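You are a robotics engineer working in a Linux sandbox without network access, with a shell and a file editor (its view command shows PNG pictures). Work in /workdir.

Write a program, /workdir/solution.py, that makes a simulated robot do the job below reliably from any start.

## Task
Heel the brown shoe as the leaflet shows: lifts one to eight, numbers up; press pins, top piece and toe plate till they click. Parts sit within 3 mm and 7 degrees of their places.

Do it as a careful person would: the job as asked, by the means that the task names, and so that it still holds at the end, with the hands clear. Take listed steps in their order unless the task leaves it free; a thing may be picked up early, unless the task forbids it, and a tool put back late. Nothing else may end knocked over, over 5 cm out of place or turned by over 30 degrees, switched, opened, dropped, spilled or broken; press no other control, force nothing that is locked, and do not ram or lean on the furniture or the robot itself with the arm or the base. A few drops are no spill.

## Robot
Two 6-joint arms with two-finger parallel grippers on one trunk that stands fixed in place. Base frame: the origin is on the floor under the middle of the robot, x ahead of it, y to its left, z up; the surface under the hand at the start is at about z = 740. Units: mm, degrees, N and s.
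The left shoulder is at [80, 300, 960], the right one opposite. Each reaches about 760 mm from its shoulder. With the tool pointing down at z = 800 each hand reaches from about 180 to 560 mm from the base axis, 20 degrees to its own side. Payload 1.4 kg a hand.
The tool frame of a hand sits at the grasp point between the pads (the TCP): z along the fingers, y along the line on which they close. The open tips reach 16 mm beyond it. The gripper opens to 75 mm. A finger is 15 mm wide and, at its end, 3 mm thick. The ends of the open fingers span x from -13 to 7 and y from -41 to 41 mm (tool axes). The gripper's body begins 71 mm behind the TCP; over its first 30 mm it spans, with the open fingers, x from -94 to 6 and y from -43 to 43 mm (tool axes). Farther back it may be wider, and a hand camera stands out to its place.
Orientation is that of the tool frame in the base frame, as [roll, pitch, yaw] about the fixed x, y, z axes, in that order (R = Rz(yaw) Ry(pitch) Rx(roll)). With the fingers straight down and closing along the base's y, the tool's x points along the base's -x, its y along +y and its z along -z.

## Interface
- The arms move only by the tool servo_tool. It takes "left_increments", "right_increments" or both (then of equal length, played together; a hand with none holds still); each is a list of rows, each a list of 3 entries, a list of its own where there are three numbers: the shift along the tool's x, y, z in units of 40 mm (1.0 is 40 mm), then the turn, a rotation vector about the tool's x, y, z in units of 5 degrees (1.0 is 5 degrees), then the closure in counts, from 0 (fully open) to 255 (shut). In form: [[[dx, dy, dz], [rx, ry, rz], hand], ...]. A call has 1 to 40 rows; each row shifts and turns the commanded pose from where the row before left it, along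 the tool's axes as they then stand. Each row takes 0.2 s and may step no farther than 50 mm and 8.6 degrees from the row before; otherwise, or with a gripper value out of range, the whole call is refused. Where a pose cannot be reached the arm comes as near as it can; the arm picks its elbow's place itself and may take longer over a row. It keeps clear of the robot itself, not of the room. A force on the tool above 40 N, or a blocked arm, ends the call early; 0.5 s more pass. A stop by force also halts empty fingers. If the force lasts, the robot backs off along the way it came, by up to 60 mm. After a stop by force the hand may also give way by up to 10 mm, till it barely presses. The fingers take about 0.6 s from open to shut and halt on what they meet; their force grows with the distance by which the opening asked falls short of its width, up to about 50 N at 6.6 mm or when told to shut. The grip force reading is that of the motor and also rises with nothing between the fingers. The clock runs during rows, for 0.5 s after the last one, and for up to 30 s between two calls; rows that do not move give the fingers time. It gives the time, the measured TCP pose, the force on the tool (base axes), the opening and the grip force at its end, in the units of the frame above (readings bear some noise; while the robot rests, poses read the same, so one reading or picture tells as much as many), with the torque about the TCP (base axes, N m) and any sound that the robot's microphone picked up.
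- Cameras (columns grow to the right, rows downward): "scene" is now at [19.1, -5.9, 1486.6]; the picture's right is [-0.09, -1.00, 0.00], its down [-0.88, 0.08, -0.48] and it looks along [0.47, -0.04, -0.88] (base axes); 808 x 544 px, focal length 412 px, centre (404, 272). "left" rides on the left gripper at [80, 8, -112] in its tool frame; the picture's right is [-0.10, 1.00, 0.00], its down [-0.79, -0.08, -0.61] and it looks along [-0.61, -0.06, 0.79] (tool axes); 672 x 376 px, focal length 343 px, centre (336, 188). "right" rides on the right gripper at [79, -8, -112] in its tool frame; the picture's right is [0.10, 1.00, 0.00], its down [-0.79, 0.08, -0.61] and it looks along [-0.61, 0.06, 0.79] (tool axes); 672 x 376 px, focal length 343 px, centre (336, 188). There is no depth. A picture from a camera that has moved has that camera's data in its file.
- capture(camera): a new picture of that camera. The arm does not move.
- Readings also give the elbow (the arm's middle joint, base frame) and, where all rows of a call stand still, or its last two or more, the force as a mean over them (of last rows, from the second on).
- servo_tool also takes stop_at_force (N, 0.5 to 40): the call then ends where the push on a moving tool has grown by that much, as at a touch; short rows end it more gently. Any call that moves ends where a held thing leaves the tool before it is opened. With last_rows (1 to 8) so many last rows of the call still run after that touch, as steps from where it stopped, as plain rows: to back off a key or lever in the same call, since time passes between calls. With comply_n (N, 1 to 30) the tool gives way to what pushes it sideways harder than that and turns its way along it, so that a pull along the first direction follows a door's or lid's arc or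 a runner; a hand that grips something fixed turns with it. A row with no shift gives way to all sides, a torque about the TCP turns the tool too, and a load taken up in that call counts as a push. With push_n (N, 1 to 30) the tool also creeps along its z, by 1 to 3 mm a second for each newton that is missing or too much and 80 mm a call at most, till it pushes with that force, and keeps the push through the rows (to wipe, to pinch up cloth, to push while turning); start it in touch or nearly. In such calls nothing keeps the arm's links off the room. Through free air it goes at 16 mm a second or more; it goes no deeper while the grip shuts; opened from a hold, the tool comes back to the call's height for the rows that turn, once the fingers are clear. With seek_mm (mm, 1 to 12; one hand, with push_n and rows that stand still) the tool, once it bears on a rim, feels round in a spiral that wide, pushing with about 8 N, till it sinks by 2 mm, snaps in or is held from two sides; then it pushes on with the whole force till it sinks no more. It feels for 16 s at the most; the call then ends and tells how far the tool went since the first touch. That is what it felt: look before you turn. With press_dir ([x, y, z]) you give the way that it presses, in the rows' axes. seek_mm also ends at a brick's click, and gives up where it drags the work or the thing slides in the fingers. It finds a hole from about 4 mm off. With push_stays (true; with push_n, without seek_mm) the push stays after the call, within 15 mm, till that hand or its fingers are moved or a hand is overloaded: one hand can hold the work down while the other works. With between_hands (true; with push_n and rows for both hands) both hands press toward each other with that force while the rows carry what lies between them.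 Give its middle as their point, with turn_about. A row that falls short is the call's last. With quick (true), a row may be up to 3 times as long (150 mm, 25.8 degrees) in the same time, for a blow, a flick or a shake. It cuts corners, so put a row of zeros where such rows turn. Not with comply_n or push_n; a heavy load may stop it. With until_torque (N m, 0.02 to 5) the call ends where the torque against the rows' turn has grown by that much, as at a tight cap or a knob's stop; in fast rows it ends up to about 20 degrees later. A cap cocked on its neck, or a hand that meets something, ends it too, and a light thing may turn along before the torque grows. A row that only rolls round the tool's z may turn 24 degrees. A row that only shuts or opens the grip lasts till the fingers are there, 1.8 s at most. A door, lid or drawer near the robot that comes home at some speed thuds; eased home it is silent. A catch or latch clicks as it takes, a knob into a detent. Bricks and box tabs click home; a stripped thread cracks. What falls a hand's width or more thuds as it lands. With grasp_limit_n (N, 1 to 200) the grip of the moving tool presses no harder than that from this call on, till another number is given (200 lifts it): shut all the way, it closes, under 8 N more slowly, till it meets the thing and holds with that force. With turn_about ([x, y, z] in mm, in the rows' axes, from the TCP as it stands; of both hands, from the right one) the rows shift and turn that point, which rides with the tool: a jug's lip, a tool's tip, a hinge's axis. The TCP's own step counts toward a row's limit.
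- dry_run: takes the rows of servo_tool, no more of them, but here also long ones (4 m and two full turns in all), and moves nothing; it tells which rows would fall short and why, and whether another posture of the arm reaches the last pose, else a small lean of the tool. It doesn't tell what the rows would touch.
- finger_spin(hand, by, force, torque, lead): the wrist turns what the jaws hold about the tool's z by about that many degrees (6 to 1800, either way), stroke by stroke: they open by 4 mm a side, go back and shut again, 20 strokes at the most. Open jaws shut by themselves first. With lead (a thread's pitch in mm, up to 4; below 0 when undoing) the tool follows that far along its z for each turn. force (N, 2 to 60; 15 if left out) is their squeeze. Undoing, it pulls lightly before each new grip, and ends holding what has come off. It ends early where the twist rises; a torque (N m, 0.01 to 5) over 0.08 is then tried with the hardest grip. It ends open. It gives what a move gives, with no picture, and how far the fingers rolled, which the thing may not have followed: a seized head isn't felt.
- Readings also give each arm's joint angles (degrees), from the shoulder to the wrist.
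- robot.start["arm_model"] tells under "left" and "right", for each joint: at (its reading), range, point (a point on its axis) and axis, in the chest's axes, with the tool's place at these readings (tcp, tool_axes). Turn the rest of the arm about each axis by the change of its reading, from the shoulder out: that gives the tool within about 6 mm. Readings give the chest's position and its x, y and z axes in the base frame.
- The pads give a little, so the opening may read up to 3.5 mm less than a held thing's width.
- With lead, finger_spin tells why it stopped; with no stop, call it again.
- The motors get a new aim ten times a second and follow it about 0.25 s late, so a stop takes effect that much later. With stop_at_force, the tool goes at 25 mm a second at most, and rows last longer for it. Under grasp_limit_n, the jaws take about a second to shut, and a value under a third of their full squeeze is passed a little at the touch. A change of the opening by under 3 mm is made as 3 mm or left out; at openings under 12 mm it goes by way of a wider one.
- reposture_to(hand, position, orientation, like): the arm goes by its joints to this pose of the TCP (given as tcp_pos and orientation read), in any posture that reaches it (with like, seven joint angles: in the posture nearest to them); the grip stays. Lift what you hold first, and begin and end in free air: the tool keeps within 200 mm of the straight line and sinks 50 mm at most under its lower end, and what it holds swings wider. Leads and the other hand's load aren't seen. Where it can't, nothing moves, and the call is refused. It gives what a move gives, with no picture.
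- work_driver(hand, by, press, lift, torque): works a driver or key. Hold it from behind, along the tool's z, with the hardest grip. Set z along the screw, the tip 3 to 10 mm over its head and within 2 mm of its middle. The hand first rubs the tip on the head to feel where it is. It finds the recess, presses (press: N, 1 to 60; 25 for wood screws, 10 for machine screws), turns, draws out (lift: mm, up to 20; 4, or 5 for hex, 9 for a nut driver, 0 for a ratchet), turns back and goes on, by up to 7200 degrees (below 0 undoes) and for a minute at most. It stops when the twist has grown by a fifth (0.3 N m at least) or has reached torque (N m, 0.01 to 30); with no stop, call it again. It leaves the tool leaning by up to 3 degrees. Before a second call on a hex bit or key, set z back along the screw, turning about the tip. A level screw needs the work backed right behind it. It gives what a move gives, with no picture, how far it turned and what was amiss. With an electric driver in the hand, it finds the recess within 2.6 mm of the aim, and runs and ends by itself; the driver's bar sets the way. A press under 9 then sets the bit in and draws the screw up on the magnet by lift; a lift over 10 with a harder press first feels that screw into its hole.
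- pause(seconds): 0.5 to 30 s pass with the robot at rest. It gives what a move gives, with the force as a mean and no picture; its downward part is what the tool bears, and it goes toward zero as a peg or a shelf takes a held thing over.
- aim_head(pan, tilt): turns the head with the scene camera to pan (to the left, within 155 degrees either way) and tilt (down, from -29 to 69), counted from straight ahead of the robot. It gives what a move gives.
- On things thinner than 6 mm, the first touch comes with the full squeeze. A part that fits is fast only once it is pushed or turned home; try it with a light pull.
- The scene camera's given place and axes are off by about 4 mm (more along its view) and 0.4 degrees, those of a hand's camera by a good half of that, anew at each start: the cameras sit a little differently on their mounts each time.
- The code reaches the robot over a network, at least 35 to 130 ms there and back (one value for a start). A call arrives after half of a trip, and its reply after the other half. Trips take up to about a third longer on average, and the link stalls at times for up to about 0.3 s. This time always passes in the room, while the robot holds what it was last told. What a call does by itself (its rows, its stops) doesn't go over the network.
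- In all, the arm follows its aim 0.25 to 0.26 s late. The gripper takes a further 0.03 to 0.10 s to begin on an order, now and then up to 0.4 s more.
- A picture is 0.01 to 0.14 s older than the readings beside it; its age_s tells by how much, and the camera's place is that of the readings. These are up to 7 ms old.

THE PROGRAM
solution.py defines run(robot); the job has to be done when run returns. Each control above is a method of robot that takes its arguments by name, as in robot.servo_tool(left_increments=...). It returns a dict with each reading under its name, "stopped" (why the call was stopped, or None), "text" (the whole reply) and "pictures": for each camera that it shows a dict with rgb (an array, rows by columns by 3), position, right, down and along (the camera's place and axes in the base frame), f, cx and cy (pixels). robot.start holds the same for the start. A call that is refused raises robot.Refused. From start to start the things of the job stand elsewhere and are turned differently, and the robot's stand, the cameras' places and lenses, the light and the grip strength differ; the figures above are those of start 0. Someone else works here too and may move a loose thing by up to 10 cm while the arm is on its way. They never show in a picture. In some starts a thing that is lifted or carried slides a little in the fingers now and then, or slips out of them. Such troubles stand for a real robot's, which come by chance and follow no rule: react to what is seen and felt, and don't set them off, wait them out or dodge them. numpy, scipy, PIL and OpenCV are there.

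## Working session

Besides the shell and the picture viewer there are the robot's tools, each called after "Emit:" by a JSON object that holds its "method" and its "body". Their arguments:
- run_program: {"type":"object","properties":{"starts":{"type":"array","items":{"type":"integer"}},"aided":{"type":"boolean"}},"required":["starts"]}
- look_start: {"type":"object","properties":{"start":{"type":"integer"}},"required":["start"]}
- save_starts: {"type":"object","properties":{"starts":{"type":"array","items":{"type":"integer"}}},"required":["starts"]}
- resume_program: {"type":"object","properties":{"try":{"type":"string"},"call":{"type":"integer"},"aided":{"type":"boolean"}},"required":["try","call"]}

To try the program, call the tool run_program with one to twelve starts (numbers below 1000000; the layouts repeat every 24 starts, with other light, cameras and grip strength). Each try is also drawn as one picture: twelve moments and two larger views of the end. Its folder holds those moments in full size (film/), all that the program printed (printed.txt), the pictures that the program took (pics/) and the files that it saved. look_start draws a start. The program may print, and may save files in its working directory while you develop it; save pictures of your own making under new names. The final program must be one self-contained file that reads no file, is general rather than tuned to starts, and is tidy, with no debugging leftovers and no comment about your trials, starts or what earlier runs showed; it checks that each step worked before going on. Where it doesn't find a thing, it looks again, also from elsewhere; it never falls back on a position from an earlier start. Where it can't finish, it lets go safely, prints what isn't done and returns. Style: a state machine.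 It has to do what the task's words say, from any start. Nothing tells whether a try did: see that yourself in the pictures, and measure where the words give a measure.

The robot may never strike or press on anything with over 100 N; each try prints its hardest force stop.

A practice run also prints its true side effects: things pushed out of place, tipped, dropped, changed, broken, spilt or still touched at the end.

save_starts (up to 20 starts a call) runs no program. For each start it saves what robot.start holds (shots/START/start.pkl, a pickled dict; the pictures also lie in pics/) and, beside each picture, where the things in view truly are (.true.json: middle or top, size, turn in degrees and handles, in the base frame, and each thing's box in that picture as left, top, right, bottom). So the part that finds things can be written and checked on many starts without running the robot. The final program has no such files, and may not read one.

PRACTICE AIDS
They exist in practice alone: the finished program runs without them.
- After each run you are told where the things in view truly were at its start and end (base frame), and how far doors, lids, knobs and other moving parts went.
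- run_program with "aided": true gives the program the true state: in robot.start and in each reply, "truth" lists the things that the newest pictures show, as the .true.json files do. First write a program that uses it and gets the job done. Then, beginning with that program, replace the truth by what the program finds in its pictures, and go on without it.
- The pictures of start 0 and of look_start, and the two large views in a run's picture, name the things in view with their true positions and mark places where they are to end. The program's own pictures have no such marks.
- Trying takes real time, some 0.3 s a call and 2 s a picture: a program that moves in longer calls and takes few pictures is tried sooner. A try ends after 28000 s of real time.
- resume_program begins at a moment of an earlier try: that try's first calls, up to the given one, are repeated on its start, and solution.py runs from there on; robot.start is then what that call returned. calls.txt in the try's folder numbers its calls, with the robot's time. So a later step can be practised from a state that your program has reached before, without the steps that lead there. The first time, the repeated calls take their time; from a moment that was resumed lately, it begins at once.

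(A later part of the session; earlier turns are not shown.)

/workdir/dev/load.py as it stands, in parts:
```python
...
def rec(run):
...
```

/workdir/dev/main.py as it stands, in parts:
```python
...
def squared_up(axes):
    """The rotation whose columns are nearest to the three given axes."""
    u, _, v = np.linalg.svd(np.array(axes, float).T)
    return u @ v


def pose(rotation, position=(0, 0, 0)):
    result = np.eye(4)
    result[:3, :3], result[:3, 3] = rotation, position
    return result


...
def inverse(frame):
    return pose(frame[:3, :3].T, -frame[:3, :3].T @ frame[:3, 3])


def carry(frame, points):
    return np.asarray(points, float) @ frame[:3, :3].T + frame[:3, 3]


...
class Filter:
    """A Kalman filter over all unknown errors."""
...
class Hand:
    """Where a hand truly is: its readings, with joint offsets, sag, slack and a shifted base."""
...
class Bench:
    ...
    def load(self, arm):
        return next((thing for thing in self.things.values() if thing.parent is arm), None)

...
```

```bash
cd /workdir && cat dev/mock.py dev/ed.py dev/load.py dev/sh.py; rm -f dev/a*.pkl; ls runs runs/009*; grep -v "look" runs/009*/log.txt | cut -c1-200 | head -120
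```

```text
"""A crude stand-in for the robot: catches Python errors and planning failures before a real try."""
import sys,os,runpy
from load import *
class Mock:
    class Refused(Exception): pass
    def __init__(s,st,fault=None):
        S=pickle.load(open(f'/workdir/shots/{st}/start.pkl','rb')); s.S=S; s.fault=fault
        B={0:(455,-45),1:(405,55),2:(505,55),3:(505,5),4:(505,-45),6:(455,55),10:(455,-95),11:(455,105),12:(455,5),19:(505,-95)}[st]
        at=lambda x,y,z:shift(x+B[0]-455,y+B[1]+45,z)@spin(z=90)
        s.T={'shoe':at(500.2,16,871.4),'block':at(345,-87.5,764.8),'top piece':at(345,28,765.5),'toe plate':at(345,-190,761.6),'pin 1':at(345,-110,749),'pin 2':at(345,-65,749)}
        for k,(x,y) in enumerate([(540,270),(425,-315),(425,165),(540,-420),(540,165),(425,270),(425,-420),(540,-315)],1): s.T[f'lift {k}']=at(x,y+23,762)
        s.H={k:Hand(Filter(),S,k) for k in('left','right')}; s.cmd={k:h.reading for k,h in s.H.items()}; s.pose=dict(s.cmd); s.open={k:75. for k in s.H}; s.held={k:None for k in s.H}; s.F={k:np.zeros(3) for k in s.H}
        s.t=0; s.n=0; s.np=0; s.done=set(); s.text=''; s.start={**S,**s.reply(),'pictures':{k:s.shot(k) for k in s.H}}
    def reply(s):
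        d=dict(clock=s.t,stopped=None,text=s.text); s.text=''
        from scipy.spatial.transform import Rotation as Rot
        for k,T in s.pose.items(): d.update({k+'_tcp_pos':T[:3,3],k+'_orientation':Rot.from_matrix(T[:3,:3]).as_euler('xyz',True),k+'_joint angles':np.insert(s.H[k].chain.solve(T),2,0),k+'_opening':s.open[k],k+'_force':s.F[k]})
        return d
    def pause(s,seconds): s.t+=seconds; return s.reply()
    def floor(s,p,name=None):
        l=carry(inverse(s.T['shoe']),p); n=sum(k in s.done for k in LIFTS)
        if name in PINS and abs(abs(l[0])-11)<2 and abs(l[1])<2: return 857.4
        if -22<l[0]<26 and abs(l[1])<22: return 871.4+4*n+7.5*('top piece' in s.done)
        if -60<l[0]<52 and abs(l[1])<33: return 871.4
        if -233<l[0]<-100 and abs(l[1])<40: return 907.5+3.5*('toe plate' in s.done)
        l=carry(inverse(s.T['block']),p)
        return 764.8 if name not in PINS and abs(l[0])<42 and abs(l[1])<15 else 749
    def sunk(s,k,T):
        d=max(s.floor(p)-p[2]+3.8 for p in carry(T,np.vstack(both_fingers([FINGERTIP],s.open[k]))))
        if s.held[k]:
            n,L=s.held[k]; p=(T@L)[:3,3]; d=max(d,s.floor(p,n)-p[2]+getattr(SHAPES[n],'thickness',0))
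        return d
    def drop(s,k):
        n=s.held[k][0]; s.held[k]=None; T=s.T[n]
        if n in PINS and T[2,2]<0: T=T@shift(z=51)@spin(x=180)
        z=s.floor(T[:3,3],n)
        if n in PINS and (T[2,3]>z+12 or lean_of(T)>20): s.T[n]=shift(T[0,3],T[1,3],751.5)@spin(z=heading(T[:3,2]))@spin(y=90); return
        T=levelled(T); T[2,3]=z+getattr(SHAPES[n],'thickness',0); s.T[n]=T
        if z>800: s.done.add(n)
    def servo_tool(s,**kw):
        s.n+=1; s.t+=.5
        for k in s.H:
            for d,r,g in kw.get(k+'_increments',[]):
                assert np.linalg.norm(d)<=1.25 and np.linalg.norm(r)<=1.72
                s.t+=.2; s.cmd[k]=s.cmd[k]@step(np.r_[np.array(d)*40,np.array(r)*5]); ch=s.H[k].chain; q=ch.solve(s.cmd[k])
                if q is None or (q<ch.limits[:,0]).any() or (q>ch.limits[:,1]).any(): print('MOCK unreachable',s.n,q)
            if k+'_increments' not in kw: continue
            q0=ch.solve(s.pose[k]); e=q+Arm.DROOP-q0
            if len(kw[k+'_increments'])<9: e=np.sign(e)*np.maximum(abs(e)-Arm.TRAILING,0)
            deep=s.sunk(k,ch.forward(q0+e)[0]); s.F[k]=UP*max(0,deep)*.3
            if deep>0 and s.sunk(k,s.pose[k])>-9: s.pose[k]=raised(s.pose[k],s.sunk(k,s.pose[k]))
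            else: s.pose[k]=raised(ch.forward(q0+e)[0],max(deep,0))
            if deep>40: s.text='a click'
            o=75*(1-g/255); T=s.pose[k]
            if s.held[k]: s.T[s.held[k][0]]=T@s.held[k][1]
            if s.held[k] and o>s.open[k]: s.drop(k)
            if not s.held[k]:
                was=s.open[k]; s.open[k]=o
                for n,O in s.T.items():
                    c=carry(inverse(T)@O,SHAPES[n].corners); l=carry(inverse(O)@T,FINGERTIP); C=SHAPES[n].corners
                    if n not in('shoe','block') and (l>C.min(0)-2).all() and (l<C.max(0)+2).all() and o<np.ptp(c[:,1])<was: s.held[k]=n,inverse(T)@O; s.open[k]=np.ptp(c[:,1])-.5; s.done.discard(n)
            if s.fault: s.fault(s,k)
        return s.reply()
    def capture(s,camera): s.np+=1; return dict(pictures={camera:s.shot(camera)},stopped=None,text='')
    def shot(s,k):
        C=s.pose[k]@s.H[k].camera.local; V=inverse(C); im=np.full((752,1344,3),(140,125,95),np.uint8)
        def poly(T,P,col,hull=False):
            P=carry(V@T,P)
            if (P[:,2]<10).any(): P=P[P[:,2]>10]
            if len(P)<3: return
            u=((P[:,:2]/P[:,2:]*686.2+(671.5,375.5))*16).astype(np.int32); cv2.fillPoly(im,[cv2.convexHull(u) if hull else u],tuple(map(float,col)),8,4)
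        for n,T in sorted(s.T.items(),key=lambda e:e[1][2,3]+(51*e[1][2,2] if e[0] in PINS else 0)):
            S=SHAPES[n]
            if n in PINS: poly(T,S.edges(inverse(V@T)[:3,3],343)[0],(105,95,90),True); continue
            col=np.array({'tan, drilled':(185,145,85),'black':(30,30,33),'grey':(130,130,135)}.get(S.face) or((130,65,40),(215,180,120))[S.face%2])
            poly(T,S.outline-UP*S.thickness,col*.6); poly(T,S.outline,col)
            for m,_ in S.marks: poly(T,m,(50,35,20))
            if n in LIFTS:
                for y,x in zip(*np.nonzero(NUMERALS[S.face-1])):
                    for c in NUMERAL_Y: poly(T,np.array([(.4,.4,0),(.4,-.4,0),(-.4,-.4,0),(-.4,.4,0)])+(5.5-x,y-7.5+c,0),((235,)*3,(50,40,30))[S.face%2])
        for f in both_fingers([FINGER_LINES[1][1],FINGER_LINES[0][1],FINGER_LINES[0][0],*FINGER_LINES[2][:2],FINGER_LINES[3][1],(7,0,-70),(7,24,-70)],s.open[k]): poly(s.pose[k],f,(45,45,48))
        return dict(rgb=cv2.resize(im,(672,376),interpolation=cv2.INTER_AREA),f=343.1,cx=336,cy=188,position=C[:3,3],right=C[:3,0],down=C[:3,1],along=C[:3,2])
def go(st,fault=None):
    d=f'/tmp/mock{st}'; os.system(f'rm -rf {d}; mkdir -p {d}'); os.chdir(d); M=Mock(st,fault); t=time.time()
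    runpy.run_path('/workdir/solution.py')['run'](M); print('mock',st,'done',len(M.done),'calls',M.n,'pics',M.np,'sim %.0f real %.0f'%(M.t,time.time()-t))
if __name__=='__main__':
    for a in sys.argv[1:]: go(int(a))
import glob
def ed(n,*pairs):
    f=glob.glob(f'/workdir/src/{n}_*.py')[0] if isinstance(n,int) else '/workdir/'+n; s=open(f).read()
    for a,b in zip(pairs[::2],pairs[1::2]):
        if isinstance(a,tuple):
            i=s.index(a[0]); j=s.index(a[1],i+1) if a[1] else len(s); s=s[:i]+b+s[j:]
        else:
            assert a in s,('missing',a); s=s.replace(a,b)
    open(f,'w').write(s)
import glob,pickle,time,sys
exec(compile(''.join(open(f).read() for f in sorted(glob.glob('/workdir/src/[0-9]_*.py'))),'/workdir/dev/main.py','exec'))
open('/workdir/dev/main.py','w').write(''.join(open(f).read() for f in sorted(glob.glob('/workdir/src/[0-9]_*.py'))))
np.set_printoptions(precision=2,suppress=True,linewidth=170)
def rec(run):
    f=open(glob.glob('/workdir/runs/'+run)[0]+'/rec.pkl','rb'); out=[pickle.load(f)]
    try:
        while 1: out.append(pickle.load(f))
    except EOFError: pass
    for n,k,d in out[1:]:
        for p in d['pictures'].values(): p['rgb']=cv2.imdecode(p['rgb'],1)
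    return out
import sys,cv2,glob,numpy as np
# sh.py run ids [cols scale x0 x1 y0 y1]
d=glob.glob('/workdir/runs/'+sys.argv[1])[0]; ids=[int(x) for x in sys.argv[2].split(',')]; a=[float(x) for x in sys.argv[3:]]; a+=[2,.5,0,1344,0,578][len(a):]; cols=int(a[0]); x0,x1,y0,y1=map(int,a[2:])
I=[]
for i in ids:
    im=cv2.resize(cv2.imread(f'{d}/o{i:03d}.jpg')[y0:y1,x0:x1],None,fx=a[1],fy=a[1],interpolation=cv2.INTER_AREA); cv2.putText(im,str(i),(3,16),0,.55,(0,255,255),2); I.append(im)
while len(I)%cols: I.append(I[0]*0)
cv2.imwrite('/workdir/v/s.png',np.vstack([np.hstack(I[i:i+cols]) for i in range(0,len(I),cols)]))
runs:
003_start0
004_start0
004_start14
005_start0
006_start0
007_start6
008_start6
009_start6

runs/009_start6:
calls.txt
film
film.png
log.txt
o000.jpg
o001.jpg
o005.jpg
o007.jpg
o009.jpg
o012.jpg
o014.jpg
o016.jpg
o019.jpg
o022.jpg
o024.jpg
o026.jpg
o030.jpg
o034.jpg
o038.jpg
o040.jpg
o049.jpg
o052.jpg
o055.jpg
o058.jpg
o060.jpg
o062.jpg
o066.jpg
o068.jpg
o077.jpg
o080.jpg
o083.jpg
o085.jpg
o088.jpg
o092.jpg
o096.jpg
o100.jpg
o102.jpg
o106.jpg
o109.jpg
o112.jpg
o115.jpg
o119.jpg
o121.jpg
o125.jpg
pics
printed.txt
rec.pkl
solution.py
[0 0] found lift 3 [426.37 292.56 760.4 ] 86.9
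[0 0] found lift 5 [541.89 286.59 760.74] 86.9
[0 0] found lift 6 [431.62 397.18 760.32] 86.7
[1 2] found lift 2 [ 411.6  -187.34  759.66] 94.0
[1 2] found lift 4 [ 536.3  -283.28  759.81] 92.7
[1 2] found lift 7 [ 422.12 -290.07  760.  ] 93.6
[5 8] found lift 8 [ 533.51 -178.45  762.1 ] 90.7
[7 12] found top piece [338.56 144.99 759.49] 91.5
[7 12] found toe plate [337.71 -80.88 758.37] 90.4
[7 12] found block [335.75  22.32 764.89] 90.1
[9 14] found shoe [491.95 125.47 871.44] 90.2
[12 19] found lift 1 [539.74 399.59 757.78] 90.3
[16 23] []
[18 29]   settle [0, 1, 2, 3, 4, 5] [ 50.  26. 109.  20. 101.  23.] dq [ 0.04 -0.08  0.23 -0.03  0.01 -0.16] dp [-0.87  0.79 -0.49]
[20 31]   settle [2, 3, 4, 5] [ 50.  29. 112.  13. 100.  23.] dq [ 0.12 -0.24  0.2  -0.22 -0.06 -0.18] dp [-0.62 -0.73  0.96]
[21 34]   settle [2, 3, 4, 5] [ 50.  29. 113.  11. 101.  23.] dq [-0.06 -0.01 -0.11  0.32 -0.04 -0.23] dp [-0.01  0.77  0.18]
[22 34] miss [ 0.66 -1.22  0.    0.02  0.17  0.74]
[23 35] opening 3.4
[24 35] inhand [19.07 -0.84 44.12 -5.41 -0.97 -0.62]
[25 42]   settle [0, 1, 2, 3, 4, 5] [23. 28. 79. 43. 89. -0.] dq [-0.06 -0.08 -0.02  0.07 -0.13 -0.1 ] dp [-0.07  0.25  0.66]
[26 42] inhand [18.86 -0.36 44.12 -5.83 -0.24 -0.51]
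[27 45]   settle [2, 3, 4, 5] [23. 28. 83. 39. 89. -1.] dq [-0.   -0.01 -0.2   0.48 -0.06  0.05] dp [-0.99  0.19  0.54]
[28 47]   settle [3, 4, 5] [23. 28. 83. 38. 89. -1.] dq [-0.02 -0.06  0.06  0.1  -0.15 -0.05] dp [-0.72  0.02 -0.06]
[29 50]   settle [3, 4, 5] [23. 28. 83. 38. 89. -1.] dq [-0.04 -0.04  0.1   0.1  -0.12  0.01] dp [-0.8   0.3  -0.43]
[30 50] pin at [-1.13 -0.18  6.54 -0.11  0.89 -1.1 ]
[31 52]   settle [3, 4, 5] [23. 28. 83. 38. 89. -1.] dq [ 0.04  0.07 -0.1   0.24 -0.11 -0.05] dp [-0.72 -0.35 -0.32]
[32 55]   settle [3, 4, 5] [23. 28. 83. 38. 89. -1.] dq [ 0.11 -0.07  0.04  0.06 -0.    0.01] dp [-0.74 -0.69  0.2 ]
[33 57]   settle [3, 4, 5] [23. 28. 83. 38. 89. -0.] dq [-0.11 -0.01  0.06  0.24 -0.06 -0.09] dp [-0.82  1.21 -0.61]
[34 57] pin at [-1.27  0.99  6.57  0.05  1.22 -0.03]
[35 60]   settle [3, 4, 5] [23. 28. 83. 39. 89. -1.] dq [-0.08  0.02 -0.06  0.53 -0.13 -0.15] dp [-1.52  1.12 -0.51]
[36 62]   settle [2, 3, 4, 5] [23. 28. 84. 38. 88. -1.] dq [ 0.02  0.04  0.15 -0.02 -0.06  0.05] dp [-0.76 -0.07 -1.2 ]
[37 65]   settle [3, 4, 5] [23. 28. 84. 38. 89. -1.] dq [ 0.06 -0.04  0.13  0.   -0.04 -0.01] dp [-0.77 -0.33 -0.45]
[38 65] pin at [-0.28 -0.6   4.59 -0.15  0.97 -1.01]
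[39 66] pin at [ 0.79 -0.37 -1.52 -0.14  0.9  -0.92] [-1.1  1.   0.3]
[41 68] 4 pin at [ 0.46 -0.19 -2.02 -0.13  1.19 -0.99] [ 0.6 -0.2  3.5] [0.01 1.05 0.82 1.91 0.02 0.08]
[42 69] 8 pin at [-0.2   0.18 -5.83 -0.21  1.3  -0.95] [-2.4  0.7  4.5] [ 0.08  2.27  1.21  4.39  0.04 -0.01]
[43 70] 12 pin at [-1.61 -0.13 -8.82 -0.09  1.64 -1.  ] [-4.1  0.8  9.2] [-0.09  3.51  2.51  5.68 -0.17 -0.01]
[44 71] 16 pin at [ -2.88  -0.31 -10.42  -0.09   1.87  -1.01] [ 1.9 -1.5 14.7] [-0.03  4.97  3.48  7.31 -0.11 -0.03]
[45 72] !! servo_tool {'heard': 'snap'}
[45 72] 20 pin at [ -3.4   -0.39 -15.71  -0.06   2.17  -1.01] [-0.2 -0.1 16.5] [-0.02  5.84  4.2   9.55 -0.15 -0.03]
[46 73] 25 pin at [ -5.7   -0.7  -18.81  -0.1    2.64  -1.14] [ 2.3 -0.8 24.7] [-0.01  7.78  5.41 11.04 -0.06  0.06]
[47 74] 30 pin at [ -7.88  -1.88 -24.5   -0.14   3.25  -1.29] [ 4.5 -1.5 28.1] [-0.12  9.05  6.43 13.16 -0.09 -0.04]
[49 76] pin at [ 2.41 -0.45 -3.78 -0.04  0.86 -0.97]
[52 80] pin [-11.08  -0.04 -11.34   0.48   0.3   -0.  ]
[54 86]   settle [0, 1, 2, 3, 4, 5] [ 45.  19. 119.  16.  99.  19.] dq [-0.02 -0.47 -0.03  0.32  0.08  0.08] dp [0.2  0.28 2.8 ]
[56 88]   settle [2, 3, 4, 5] [ 45.  24. 122.   8.  99.  19.] dq [ 0.05 -0.1   0.38  0.21 -0.06 -0.07] dp [-2.61  2.   -1.32]
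[57 91]   settle [3, 4, 5] [ 45.  24. 123.   6.  99.  19.] dq [ 0.06 -0.02  0.09 -0.04  0.06 -0.08] dp [-0.39  0.17 -0.21]
[58 91] miss [ 0.7  -0.77 -0.72 -0.12  0.6   0.12]
[59 92] opening 3.4
[60 92] inhand [19.59 -0.81 44.59 -5.61 -0.55  0.25]
[61 99]   settle [0, 1, 2, 3, 4, 5] [21. 25. 83. 40. 88. -3.] dq [ 0.03 -0.1  -0.37  0.42 -0.17 -0.13] dp [-0.25 -0.56  2.3 ]
[62 99] inhand [19.37 -0.35 44.59 -5.87 -0.03  0.27]
[63 102]   settle [2, 3, 4, 5] [21. 25. 88. 36. 88. -3.] dq [ 0.06 -0.07 -0.04  0.64  0.06  0.05] dp [-2.32  0.47 -0.18]
[64 104]   settle [3, 4, 5] [21. 25. 88. 35. 89. -2.] dq [ 0.17  0.03 -0.05 -0.08  0.1   0.12] dp [ 0.07 -1.35  0.2 ]
[65 107]   settle [3, 4, 5] [21. 25. 88. 35. 89. -2.] dq [ 0.17  0.03  0.02 -0.09  0.03  0.05] dp [-0.26 -1.35 -0.18]
[66 107] pin at [ 0.18 -0.05  6.75  0.28  0.25  1.05]
[67 108] pin at [ 0.35 -0.28 -1.41  0.14  0.29  1.05] [ 1.3 -0.7  3.2]
[69 110] 4 pin at [ 0.4  -0.1  -2.1   0.23  0.48  1.  ] [-4.8  1.7  0.4] [0.06 0.86 1.03 1.86 0.06 0.06]
[70 111] 8 pin at [-0.42 -0.93 -4.79  0.32  0.6   0.94] [ 2.  -0.5  7. ] [-0.15  2.27  1.4   4.28 -0.24 -0.03]
[71 112] 12 pin at [-1.49 -1.39 -8.6   0.26  0.92  0.89] [ 0.9  0.1 10.4] [-0.02  3.35  2.46  6.05 -0.11  0.01]
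[72 113] !! servo_tool {'heard': 'snap'}
[72 113] 16 pin at [ -3.22  -1.42 -12.99   0.46   1.3    0.88] [ 1.3  1.1 12.1] [-0.11  4.67  3.2   7.91 -0.45  0.03]
[73 114] 20 pin at [ -4.62  -1.29 -16.38   0.57   1.69   0.93] [ 3.3  0.  19.5] [-0.04  5.9   4.39  9.35 -0.49  0.02]
[74 115] 25 pin at [ -6.28  -1.69 -18.87   0.59   1.95   0.92] [ 3.   0.8 24.2] [-0.06  7.7   5.36 11.47 -0.54  0.03]
[75 116] 30 pin at [ -8.25  -1.19 -24.16   0.71   2.47   0.88] [ 4.1 -1.6 29.2] [ 0.01  8.93  6.42 13.68 -0.68  0.19]
[77 118] pin at [ 2.16 -0.17 -3.49  1.35  0.17  1.02]
[80 122] pin [ 10.95  -0.05 -11.01   0.43  -0.09   0.  ]
[82 129]   settle [0, 1, 2, 3, 4, 5] [-15.  41.  95.  14.  81. -16.] dq [ 0.05 -0.05  0.35 -0.11 -0.09 -0.11] dp [-1.44 -0.98 -1.21]
[84 132]   settle [2, 3, 4, 5] [-15.  44.  96.  10.  80. -16.] dq [-0.1   0.14 -0.2   0.09 -0.06  0.05] dp [ 0.28  0.76 -0.29]
[85 132] miss [-0.   -0.07  0.01 -0.04 -1.16  0.13]
[85 132] miss [-0.   -0.07  0.01 -0.04 -1.16  0.13]
[86 133] opening 69.2
[87 139]   settle [0, 1, 2, 3, 4, 5] [23. 26. 83. 42. 98. 17.] dq [ 0.08 -0.25  0.27 -0.19 -0.24 -0.03] dp [-0.81 -1.11  0.61]
[88 139] inhand [-0.43  0.58 -0.1  -0.06 -1.35  0.42] 69.2
[89 142]   settle [2, 3, 4, 5] [23. 26. 87. 37. 98. 17.] dq [-0.02 -0.07  0.51 -0.49 -0.4  -0.09] dp [-0.72 -0.75 -1.79]
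[90 144]   settle [3, 4, 5] [23. 26. 87. 36. 99. 17.] dq [ 0.03 -0.05  0.26 -0.18 -0.1   0.01] dp [-0.67 -0.35 -0.93]
[91 146]   settle [2, 3, 4, 5] [23. 26. 87. 37. 99. 17.] dq [-0.03 -0.03  0.    0.1  -0.34 -0.03] dp [-0.63 -0.53  0.04]
[92 146] lift at [-0.67  0.43  5.9  -0.51 -0.64 -0.02]
[93 149]   settle [3, 4, 5] [23. 26. 87. 37. 99. 17.] dq [-0.09  0.03 -0.03 -0.35 -0.17 -0.03] dp [ 1.47 -0.38  0.38]
[94 152]   settle [3, 4, 5] [23. 26. 87. 37. 98. 17.] dq [ 0.09  0.05  0.04 -0.12 -0.17  0.03] dp [-0.18 -1.31 -0.44]
[95 154]   settle [3, 4, 5] [23. 26. 87. 37. 99. 17.] dq [-0.06  0.04  0.05 -0.13 -0.3  -0.1 ] dp [ 0.13 -0.37 -0.47]
[96 154] lift at [-0.66 -0.21  4.9  -0.66 -0.58 -0.05]
[97 157]   settle [3, 4, 5] [23. 26. 87. 37. 99. 17.] dq [-0.03 -0.02  0.15 -0.2  -0.21  0.03] dp [-0.02 -0.45 -0.43]
[98 159]   settle [3, 4, 5] [23. 26. 87. 36. 98. 17.] dq [-0.03 -0.03  0.02 -0.16 -0.32 -0.17] dp [ 0.27 -0.76  0.32]
[99 162]   settle [3, 4, 5] [23. 26. 88. 36. 98. 17.] dq [ 0.03 -0.05  0.43 -0.4  -0.25 -0.12] dp [-0.73 -0.68 -1.54]
[100 162] lift at [-0.84  0.47  2.98 -0.82 -0.33 -0.18]
[101 163] lift at [-3.07  0.05  1.68 -1.28 -0.18 -0.38] [-6.4  3.1  1.7]
[102 163] lift at [-1.37 -1.05  2.27 -1.39 -0.14 -0.15]
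[103 164] lift at [  0.62  -1.22 -25.14  -0.71  -0.26   0.09] [-4.8  0.8  0.5]
[106 168] lift [-0.29 -0.14  4.64  1.48  1.09 -0.54]
[108 174]   settle [0, 1, 2, 3, 4, 5] [ -0.  19. 132.  -2.  88.  -3.] dq [ 0.04  0.25 -0.02 -0.4   0.02  0.04] dp [ 1.03 -0.22 -0.79]
[110 177]   settle [2, 3, 4, 5] [ -0.  23. 134.  -8.  88.  -3.] dq [-0.05  0.15  0.08 -0.09 -0.15 -0.11] dp [-0.71 -0.04 -1.07]
[111 179]   settle [3, 4, 5] [ -0.  23. 134.  -8.  88.  -3.] dq [ 0.07  0.01 -0.08 -0.14 -0.05 -0.05] dp [ 1.08 -0.56  0.45]
[112 179] miss [ 0.22  1.34 -0.56  0.51 -0.31  0.06]
[112 179] miss [ 0.22  1.34 -0.56  0.51 -0.31  0.06]
[113 181] opening 63.8
[114 187]   settle [0, 1, 2, 3, 4, 5] [23. 26. 82. 42. 99. 17.] dq [-0.01 -0.32  0.64 -0.26 -0.08 -0.07] dp [-1.56  0.59 -0.83]
[115 187] inhand [-0.24  0.71 -0.54  0.3  -0.08  0.36] 63.8
[116 190]   settle [2, 3, 4, 5] [23. 26. 87. 37. 99. 17.] dq [ 0.03 -0.08  0.52 -0.29 -0.2  -0.07] dp [-1.4  -0.23 -1.96]
[117 192]   settle [3, 4, 5] [23. 26. 87. 37. 99. 17.] dq [ 0.06  0.05  0.33 -0.31 -0.07  0.03] dp [-0.56 -0.51 -1.88]
[118 195]   settle [2, 3, 4, 5] [23. 26. 87. 37. 99. 17.] dq [ 0.   -0.03  0.42 -0.3  -0.16  0.03] dp [-0.84 -0.2  -1.76]
[119 195] lift at [-0.    0.41  4.06 -0.3   0.42 -0.1 ]
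[120 196] lift at [-0.29  0.37 -3.21 -0.08  0.24 -0.1 ] [-0.8 -0.4  1.3]
[121 196] lift at [-0.22  0.3  -2.9  -0.1   0.3  -0.18]
[122 198] lift at [ -0.35  -0.04 -23.41  -0.29   0.39  -0.14] [ 3.2 -0.7  1.7]
[125 201] lift [-0.22  0.33  8.19 -0.02  0.11 -0.  ]
[125 201] real time 296
```

View /workdir/start0/pics/000_scene.png

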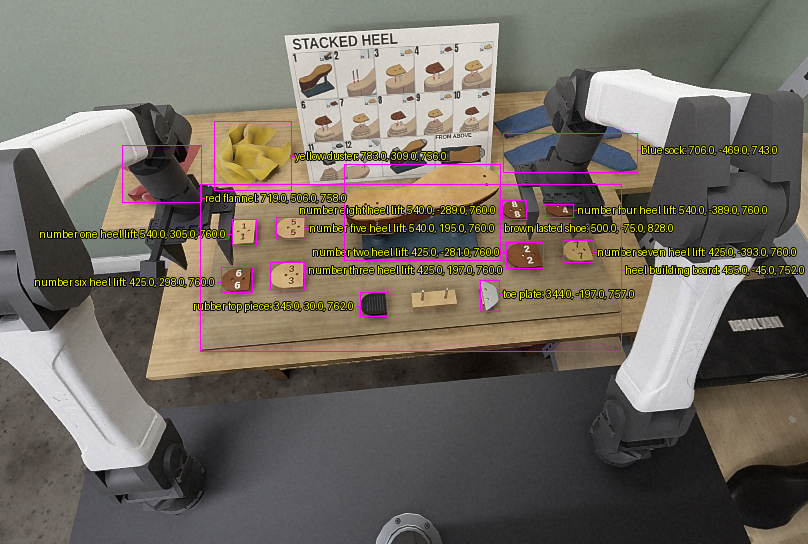

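View /workdir/runs/009_start6/film.png

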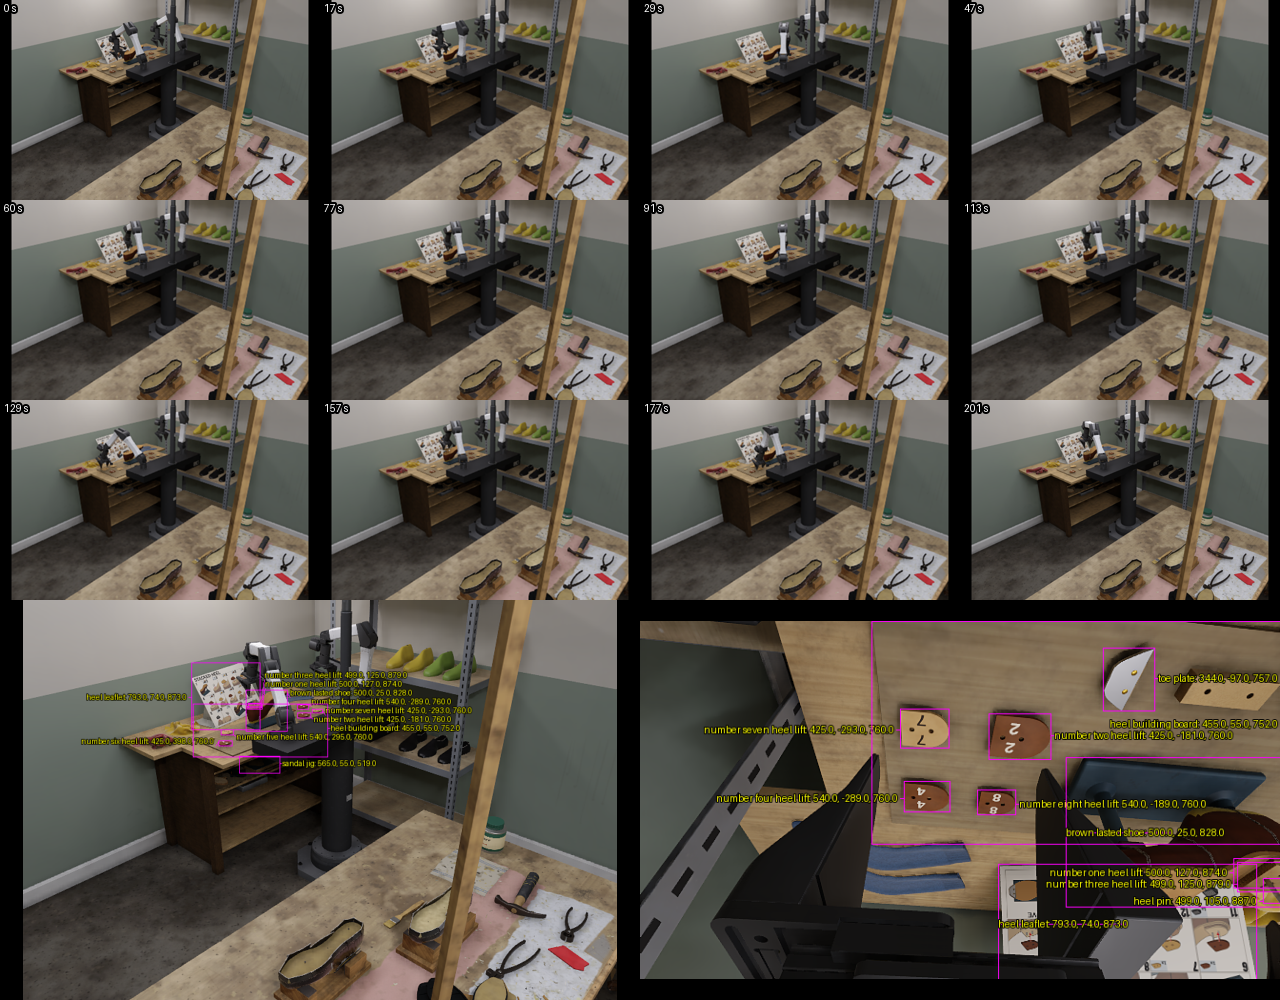

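```bash
cd /workdir && python dev/sh.py '009*' 7,22,38,80,85,100,102,125 2 .55; cat runs/009*/printed.txt | tail -30; python - <<'E'
import sys; sys.path.insert(0,'dev')
from load import *
R=rec('009*')
print(R[45][2]['text'])
print({k:v for k,v in R[45][2].items() if k not in('pictures','truth','text')})
print(R[125][2]['truth'])
E
```

```text
clock: 71.9
left_tcp_pos: [494.8, 108.2, 905.7]
left_orientation: [-179.2, 28.7, 155.3]
left_force: [-0.2, -0.1, 16.5]
left_ft_torque: [-0.05, -0.11, 0.01]
left_opening: 3.4
left_finger_force: 60.2
left_joint angles: [23.4, 29.9, 0.0, 85.6, 35.9, 88.5, -1.2]
left_elbow: [199.0, 240.1, 1189.1]
right_tcp_pos: [302.0, -257.7, 976.1]
right_orientation: [-177.8, 11.7, -176.9]
right_force: [1.4, 0.8, 1.2]
right_ft_torque: [-0.06, 0.05, -0.05]
right_opening: 74.9
right_finger_force: 0.0
right_joint angles: [11.1, -6.7, 0.0, 110.9, 64.5, 93.8, 7.8]
right_elbow: [49.1, -301.9, 1221.7]
left joints allow a turn about the tool's z of: [120.0, -120.0]
chest position: [-0.2, 0.0, 959.8]
chest axes: [[1.0, 0.0, 0.0002], [0.0, 1.0, 0.0001], [-0.0002, -0.0001, 1.0]]
heard: snap
{'stopped': None, 'clock': 71.9, 'left_tcp_pos': [494.8, 108.2, 905.7], 'left_orientation': [-179.2, 28.7, 155.3], 'left_force': [-0.2, -0.1, 16.5], 'left_ft_torque': [-0.05, -0.11, 0.01], 'left_opening': 3.4, 'left_finger_force': 60.2, 'left_joint angles': [23.4, 29.9, 0.0, 85.6, 35.9, 88.5, -1.2], 'left_elbow': [199.0, 240.1, 1189.1], 'right_tcp_pos': [302.0, -257.7, 976.1], 'right_orientation': [-177.8, 11.7, -176.9], 'right_force': [1.4, 0.8, 1.2], 'right_ft_torque': [-0.06, 0.05, -0.05], 'right_opening': 74.9, 'right_finger_force': 0.0, 'right_joint angles': [11.1, -6.7, 0.0, 110.9, 64.5, 93.8, 7.8], 'right_elbow': [49.1, -301.9, 1221.7], "left joints allow a turn about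 the tool's z of": [120.0, -120.0], 'chest position': [-0.2, 0.0, 959.8], 'chest axes': [[1.0, 0.0, 0.0002], [0.0, 1.0, 0.0001], [-0.0002, -0.0001, 1.0]], 'heard': 'snap'}
[{'name': 'number one heel lift', 'centre': [500.0, 127.0, 874.0], 'size': [70.0, 60.0, 4.0], 'yaw': -90.0, 'tilt': 0, 'foot_top_z': [872.0, 876.0]}, {'name': 'number two heel lift', 'centre': [425.0, -181.0, 760.0], 'size': [67.0, 58.0, 4.0], 'yaw': -90.0, 'tilt': 0, 'foot_top_z': [758.0, 762.0]}, {'name': 'number three heel lift', 'centre': [499.0, 125.0, 879.0], 'size': [64.0, 56.0, 4.0], 'yaw': -90.0, 'tilt': 0, 'foot_top_z': [876.0, 881.0]}, {'name': 'number four heel lift', 'centre': [540.0, -289.0, 760.0], 'size': [62.0, 54.0, 4.0], 'yaw': -90.0, 'tilt': 0, 'foot_top_z': [758.0, 762.0]}, {'name': 'number five heel lift', 'centre': [540.0, 295.0, 760.0], 'size': [59.0, 52.0, 4.0], 'yaw': -90.0, 'tilt': 0, 'foot_top_z': [758.0, 762.0]}, {'name': 'number six heel lift', 'centre': [425.0, 398.0, 760.0], 'size': [57.0, 50.0, 4.0], 'yaw': -90.0, 'tilt': 0, 'foot_top_z': [758.0, 762.0]}, {'name': 'number seven heel lift', 'centre': [425.0, -293.0, 760.0], 'size': [54.0, 48.0, 4.0], 'yaw': -90.0, 'tilt': 0, 'foot_top_z': [758.0, 762.0]}, {'name': 'number eight heel lift', 'centre': [540.0, -189.0, 760.0], 'size': [52.0, 46.0, 4.0], 'yaw': -90.0, 'tilt': 0, 'foot_top_z': [758.0, 762.0]}, {'name': 'heel pin', 'centre': [500.0, 127.0, 887.0], 'size': [5.0, 5.0, 51.0], 'yaw': -88.0, 'tilt': 1, 'foot_top_z': [861.0, 912.0]}, {'name': 'heel pin', 'centre': [499.0, 105.0, 887.0], 'size': [5.0, 5.0, 51.0], 'yaw': -89.0, 'tilt': 1, 'foot_top_z': [861.0, 912.0]}, {'name': 'brown lasted shoe', 'centre': [500.0, 25.0, 828.0], 'size': [285.0, 100.0, 159.0], 'yaw': -90.0, 'tilt': 0, 'foot_top_z': [749.0, 908.0]}, {'name':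 'heel building board', 'centre': [455.0, 55.0, 752.0], 'size': [800.0, 330.0, 25.0], 'yaw': -90.0, 'tilt': 0, 'foot_top_z': [740.0, 765.0]}, {'name': 'heel leaflet', 'centre': [793.0, 74.0, 873.0], 'size': [420.0, 193.0, 265.0], 'yaw': -81.0, 'tilt': 0, 'foot_top_z': [740.0, 1005.0]}, {'name': 'sandal jig', 'centre': [565.0, 55.0, 519.0], 'size': [256.0, 236.0, 20.0], 'yaw': 90.0, 'tilt': 0, 'foot_top_z': [509.0, 529.0]}]
```

View /workdir/v/s.png

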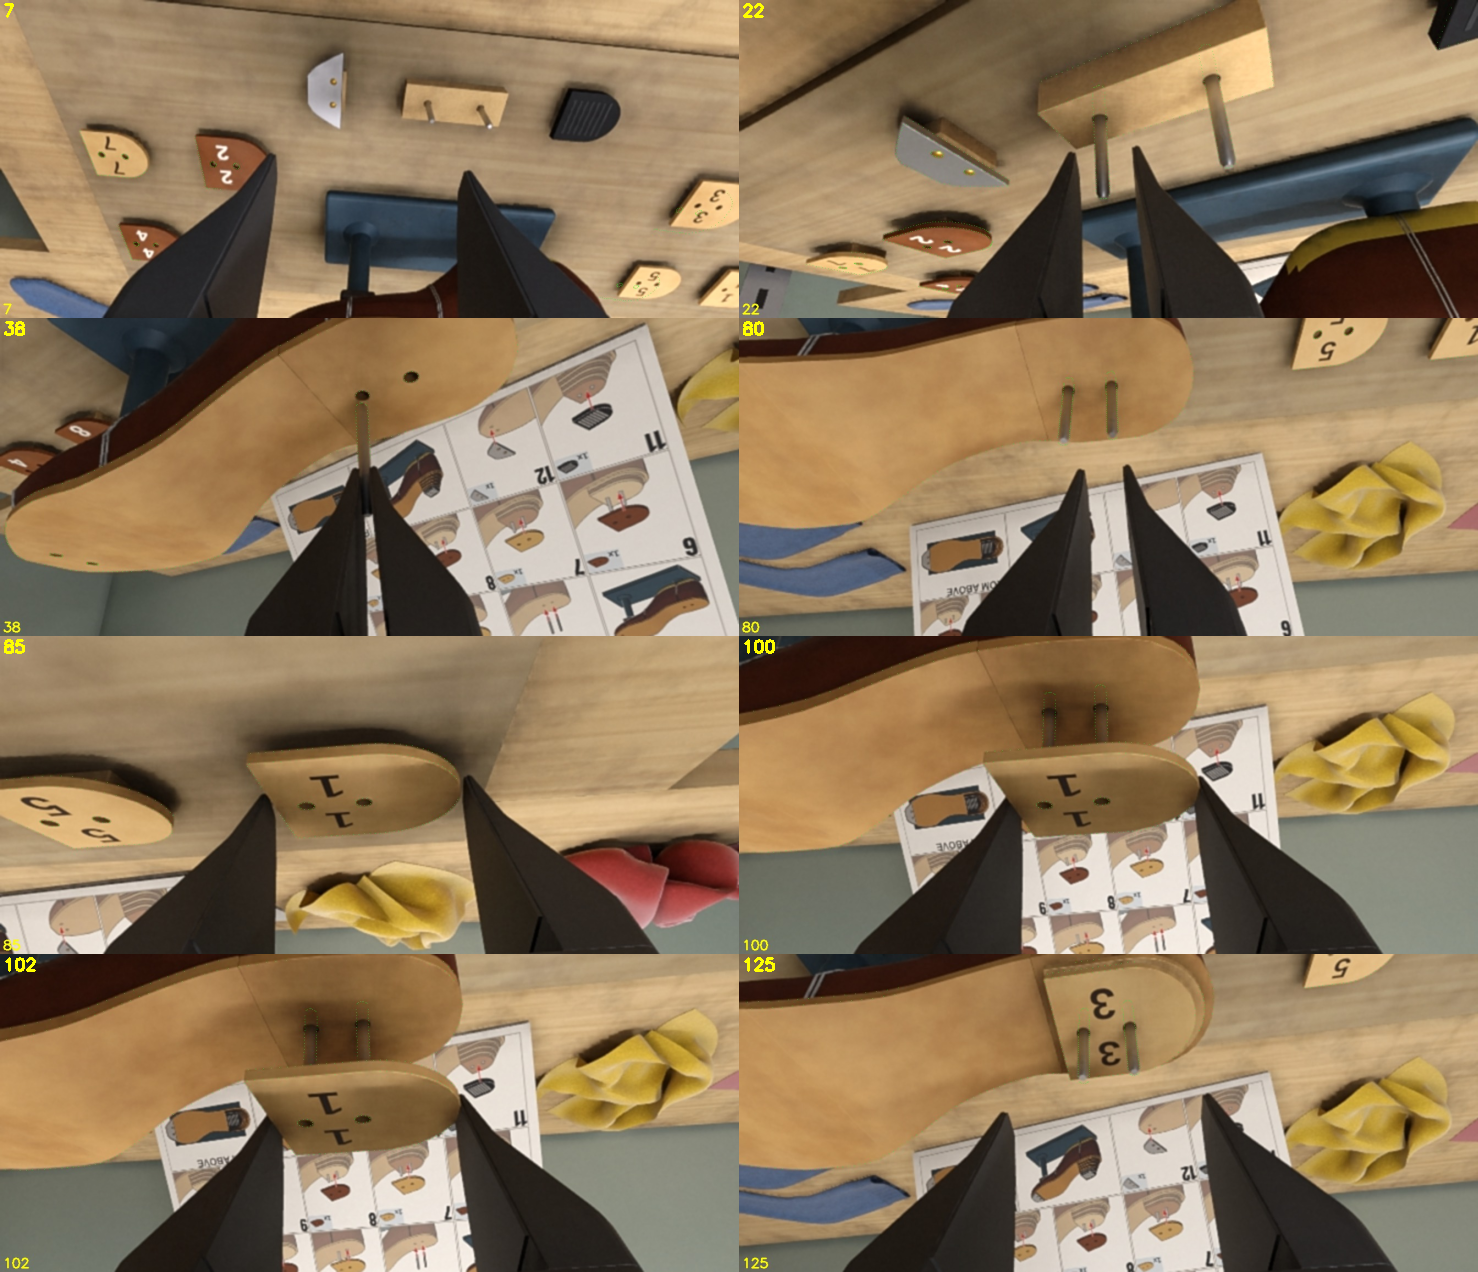

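```bash
cd /workdir && python - <<'E'
import sys,json; sys.path.insert(0,'dev')
from load import *
R=rec('009*')
for i in list(range(37,51))+list(range(65,79)):
    n,k,d=R[i]
    if n=='servo_tool': print(i,d['left_tcp_pos'],d['left_force'],d['left_joint angles'],d.get('heard'))
T={}
for r in R[1:]:
    for t in r[2].get('truth',[]): T.setdefault(t['name'],t)
for k in T:
    if 'lift' not in k: print(T[k])
print([k for k in R[3][2]]); print([k for k in R[5][2]]); print(R[0]['arm_model']['left'])
E
```

```text
37 [497.5, 107.2, 926.3] [3.4, -1.0, 0.9] [23.4, 28.3, 0.0, 83.7, 37.6, 88.5, -1.1] None
39 [498.2, 107.2, 920.2] [-1.1, 1.0, 0.3] [23.4, 29.1, 0.0, 83.7, 37.4, 88.6, -1.1] None
41 [497.8, 107.4, 919.4] [0.6, -0.2, 3.5] [23.4, 29.2, 0.0, 83.8, 37.3, 88.6, -1.1] None
42 [497.4, 108.0, 915.6] [-2.4, 0.7, 4.5] [23.3, 29.3, 0.0, 84.5, 36.7, 88.5, -1.2] None
43 [496.2, 108.0, 912.6] [-4.1, 0.8, 9.2] [23.4, 29.4, 0.0, 84.9, 36.4, 88.6, -1.2] None
44 [495.1, 108.2, 911.0] [1.9, -1.5, 14.7] [23.4, 29.5, 0.0, 85.1, 36.4, 88.5, -1.2] None
45 [494.8, 108.2, 905.7] [-0.2, -0.1, 16.5] [23.4, 29.9, 0.0, 85.6, 35.9, 88.5, -1.2] snap
46 [492.9, 108.6, 902.6] [2.3, -0.8, 24.7] [23.4, 30.0, 0.0, 86.1, 35.8, 88.5, -1.2] None
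47 [490.9, 108.1, 896.9] [4.5, -1.5, 28.1] [23.6, 30.4, 0.0, 86.5, 35.5, 88.4, -1.2] None
48 [497.1, 106.0, 909.2] [-6.3, 2.5, 1.4] [23.5, 29.4, 0.0, 85.9, 34.8, 88.5, -1.1] None
50 [496.6, 106.6, 909.3] [-1.0, 0.7, 1.1] [23.5, 29.4, 0.0, 85.9, 35.0, 88.5, -1.2] None
65 [497.0, 127.7, 928.8] [1.3, 0.4, 0.4] [21.4, 25.4, 0.0, 87.9, 35.3, 89.2, -1.6] None
67 [496.7, 127.7, 920.7] [1.3, -0.7, 3.2] [21.4, 26.4, 0.0, 88.0, 35.1, 89.1, -1.6] None
69 [496.7, 127.9, 919.6] [-4.8, 1.7, 0.4] [21.3, 26.5, 0.0, 88.0, 35.2, 89.0, -1.6] None
70 [495.7, 127.3, 916.9] [2.0, -0.5, 7.0] [21.4, 26.6, 0.0, 88.4, 34.8, 89.1, -1.6] None
71 [494.8, 127.2, 913.1] [0.9, 0.1, 10.4] [21.4, 26.9, 0.0, 88.7, 34.5, 89.0, -1.6] None
72 [493.4, 127.5, 908.7] [1.3, 1.1, 12.1] [21.6, 27.2, 0.0, 89.3, 34.1, 89.2, -1.6] snap
73 [492.4, 127.9, 905.3] [3.3, 0.0, 19.5] [21.6, 27.4, 0.0, 89.6, 34.0, 89.3, -1.6] None
74 [490.9, 128.0, 902.8] [3.0, 0.8, 24.2] [21.7, 27.4, 0.0, 90.1, 33.7, 89.3, -1.6] None
75 [489.6, 128.9, 897.5] [4.1, -1.6, 29.2] [21.7, 27.8, 0.0, 90.5, 33.4, 89.4, -1.6] None
76 [496.9, 128.9, 910.1] [3.3, -1.9, 5.6] [21.3, 26.8, 0.0, 89.9, 32.7, 89.4, -1.7] None
78 [495.0, 129.1, 907.6] [-1.6, 0.1, 2.1] [21.4, 27.0, 0.0, 89.9, 33.2, 89.5, -1.7] None
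{'name': 'rubber top piece', 'centre': [345.0, 130.0, 762.0], 'size': [49.0, 44.0, 8.0], 'yaw': -90.0, 'tilt': 0, 'foot_top_z': [758.0, 766.0]}
{'name': 'toe plate', 'centre': [344.0, -97.0, 757.0], 'size': [29.0, 66.0, 9.0], 'yaw': -90.0, 'tilt': 0, 'foot_top_z': [753.0, 762.0]}
{'name': 'brown lasted shoe', 'centre': [500.0, 25.0, 828.0], 'size': [285.0, 100.0, 159.0], 'yaw': -90.0, 'tilt': 0, 'foot_top_z': [749.0, 908.0]}
{'name': 'heel building board', 'centre': [455.0, 55.0, 752.0], 'size': [800.0, 330.0, 25.0], 'yaw': -90.0, 'tilt': 0, 'foot_top_z': [740.0, 765.0]}
{'name': 'blue sock', 'centre': [706.0, -369.0, 743.0], 'corners': [[722.0, -205.0, 745.0], [664.0, -227.0, 748.0], [640.0, -506.0, 745.0], [691.0, -508.0, 745.0]], 'top_z': 753.0, 'own_corners': [[647.0, -511.0, 745.0], [777.0, -379.0, 744.0], [722.0, -205.0, 745.0], [664.0, -227.0, 748.0]], 'lies_open': 1.0, 'neck': [693.0, -389.0, 743.0]}
{'name': 'heel pin', 'centre': [345.0, 35.0, 775.0], 'size': [5.0, 5.0, 51.0], 'yaw': -90.0, 'tilt': 0, 'foot_top_z': [749.0, 800.0]}
{'name': 'heel leaflet', 'centre': [793.0, 74.0, 873.0], 'size': [420.0, 193.0, 265.0], 'yaw': -81.0, 'tilt': 0, 'foot_top_z': [740.0, 1005.0]}
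{'name': 'sandal jig', 'centre': [565.0, 55.0, 519.0], 'size': [256.0, 236.0, 20.0], 'yaw': 90.0, 'tilt': 0, 'foot_top_z': [509.0, 529.0]}
{'name': 'sandal making board', 'centre': [600.0, 55.0, 504.0], 'size': [800.0, 330.0, 9.0], 'yaw': 90.0, 'tilt': 0, 'foot_top_z': [500.0, 509.0]}
{'name': 'right-foot sandal sole', 'centre': [555.0, 260.0, 524.0], 'size': [107.0, 200.0, 30.0], 'yaw': 90.0, 'tilt': 0, 'foot_top_z': [509.0, 539.0]}
{'name': 'yellow duster', 'centre': [783.0, 409.0, 756.0], 'corners': [[884.0, 457.0, 741.0], [777.0, 492.0, 742.0], [671.0, 414.0, 741.0], [781.0, 304.0, 760.0]], 'top_z': 789.0, 'own_corners': [[884.0, 457.0, 741.0], [858.0, 344.0, 741.0], [793.0, 309.0, 771.0], [671.0, 414.0, 741.0]], 'lies_open': 0.36}
{'name': 'red flannel', 'centre': [719.0, 606.0, 758.0], 'corners': [[825.0, 531.0, 741.0], [807.0, 699.0, 754.0], [663.0, 658.0, 741.0], [672.0, 521.0, 749.0]], 'top_z': 792.0, 'own_corners': [[663.0, 658.0, 741.0], [694.0, 551.0, 741.0], [825.0, 531.0, 741.0], [774.0, 717.0, 741.0]], 'lies_open': 0.35}
{'name': 'right-foot cork footbed', 'centre': [555.0, 392.0, 514.0], 'size': [106.0, 200.0, 10.0], 'yaw': 90.0, 'tilt': 0, 'foot_top_z': [509.0, 519.0]}
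['stopped', 'text', 'clock', 'left_tcp_pos', 'left_orientation', 'left_force', 'left_ft_torque', 'left_opening', 'left_finger_force', 'left_joint angles', 'left_elbow', 'right_tcp_pos', 'right_orientation', 'right_force', 'right_ft_torque', 'right_opening', 'right_finger_force', 'right_joint angles', 'right_elbow', "left joints allow a turn about the tool's z of", 'chest position', 'chest axes', 'truth', 'pictures']
['stopped', 'text', 'taken', 'truth', 'pictures']
{'at': [-0.05, 26.44, 0.0, 93.24, 60.02, 90.45, -0.44], 'range': [[-148.0, 173.0], [-88.0, 118.0], [0.0, 0.0], [2.0, 175.0], [-88.0, 88.0], [2.0, 178.0], [-118.0, 118.0]], 'point': [[60.0, 300.0, -40.9], [80.0, 300.0, 0.0], [80.0, 300.0, 0.0], [197.6, 300.1, 236.4], [440.1, 300.3, 167.2], [480.0, 300.4, 93.4], [440.7, 300.6, 57.9]], 'axis': [[0.0, 0.0, -1.0], [-0.0009, 1.0, 0.0], [0.0, 0.0, 0.0], [-0.0009, 1.0, 0.0], [-0.0009, 1.0, 0.0], [1.0, 0.0009, 0.0052], [-0.0052, -0.0078, 1.0]], 'slides': [False, False, False, False, False, False, False], 'tcp': [397.4, 301.9, -73.3], 'tool_axes': [[-1.0, 0.0069, -0.0052], [0.0068, 0.9999, 0.0078], [0.0052, 0.0078, -1.0]]}
```

```bash
cd /workdir && python - <<'E'
import sys,json; sys.path.insert(0,'dev')
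from load import *
S=pickle.load(open('shots/0/start.pkl','rb')); p=S['pictures']['scene']
C=pose(squared_up([p['right'],p['down'],p['along']]),p['position']); out=[]
for side,(x0,x1,y0,y1) in(('left',(90,270,100,290)),('right',(470,650,60,250))):
    H=Hand(Filter(),S,side); k=4
    im=cv2.resize(np.clip((np.asarray(p['rgb'])[y0:y1,x0:x1,::-1]/255.)**.6*255,0,255).astype(np.uint8),None,fx=k,fy=k,interpolation=cv2.INTER_CUBIC)
    def pr(P): 
        P=carry(inverse(C)@H.reading,P); return ((P[:,:2]/P[:,2:]*p['f']+(p['cx']-x0,p['cy']-y0))*k).astype(np.int32)
    for z,w,c in((-71,43,(0,255,0)),(-115,70,(0,0,255))):
        cv2.polylines(im,[pr([(-94,-w,z),(-94,w,z),(6,w,z),(6,-w,z)])],True,c,1)
    for u in pr([H.camera.local[:3,3],(2,38,16),(2,-38,16)]): cv2.circle(im,tuple(map(int,u)),3,(0,255,255),-1)
    for u in pr(carry(inverse(H.chain.tool),H.chain.points[3:])): cv2.circle(im,tuple(map(int,u)),4,(255,0,255),-1)
    print(carry(inverse(H.chain.tool),H.chain.points[3:]))
    out.append(im)
cv2.imwrite('v/s.png',np.hstack(out))
E
```

```text
[[ -44.02    0.43 -240.35]
 [ -83.49    0.33 -166.31]
 [ -43.98    0.01 -131.05]]
[[ -44.      0.5  -240.3 ]
 [ -83.44   -0.29 -166.24]
 [ -44.03   -0.08 -131.  ]]
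```

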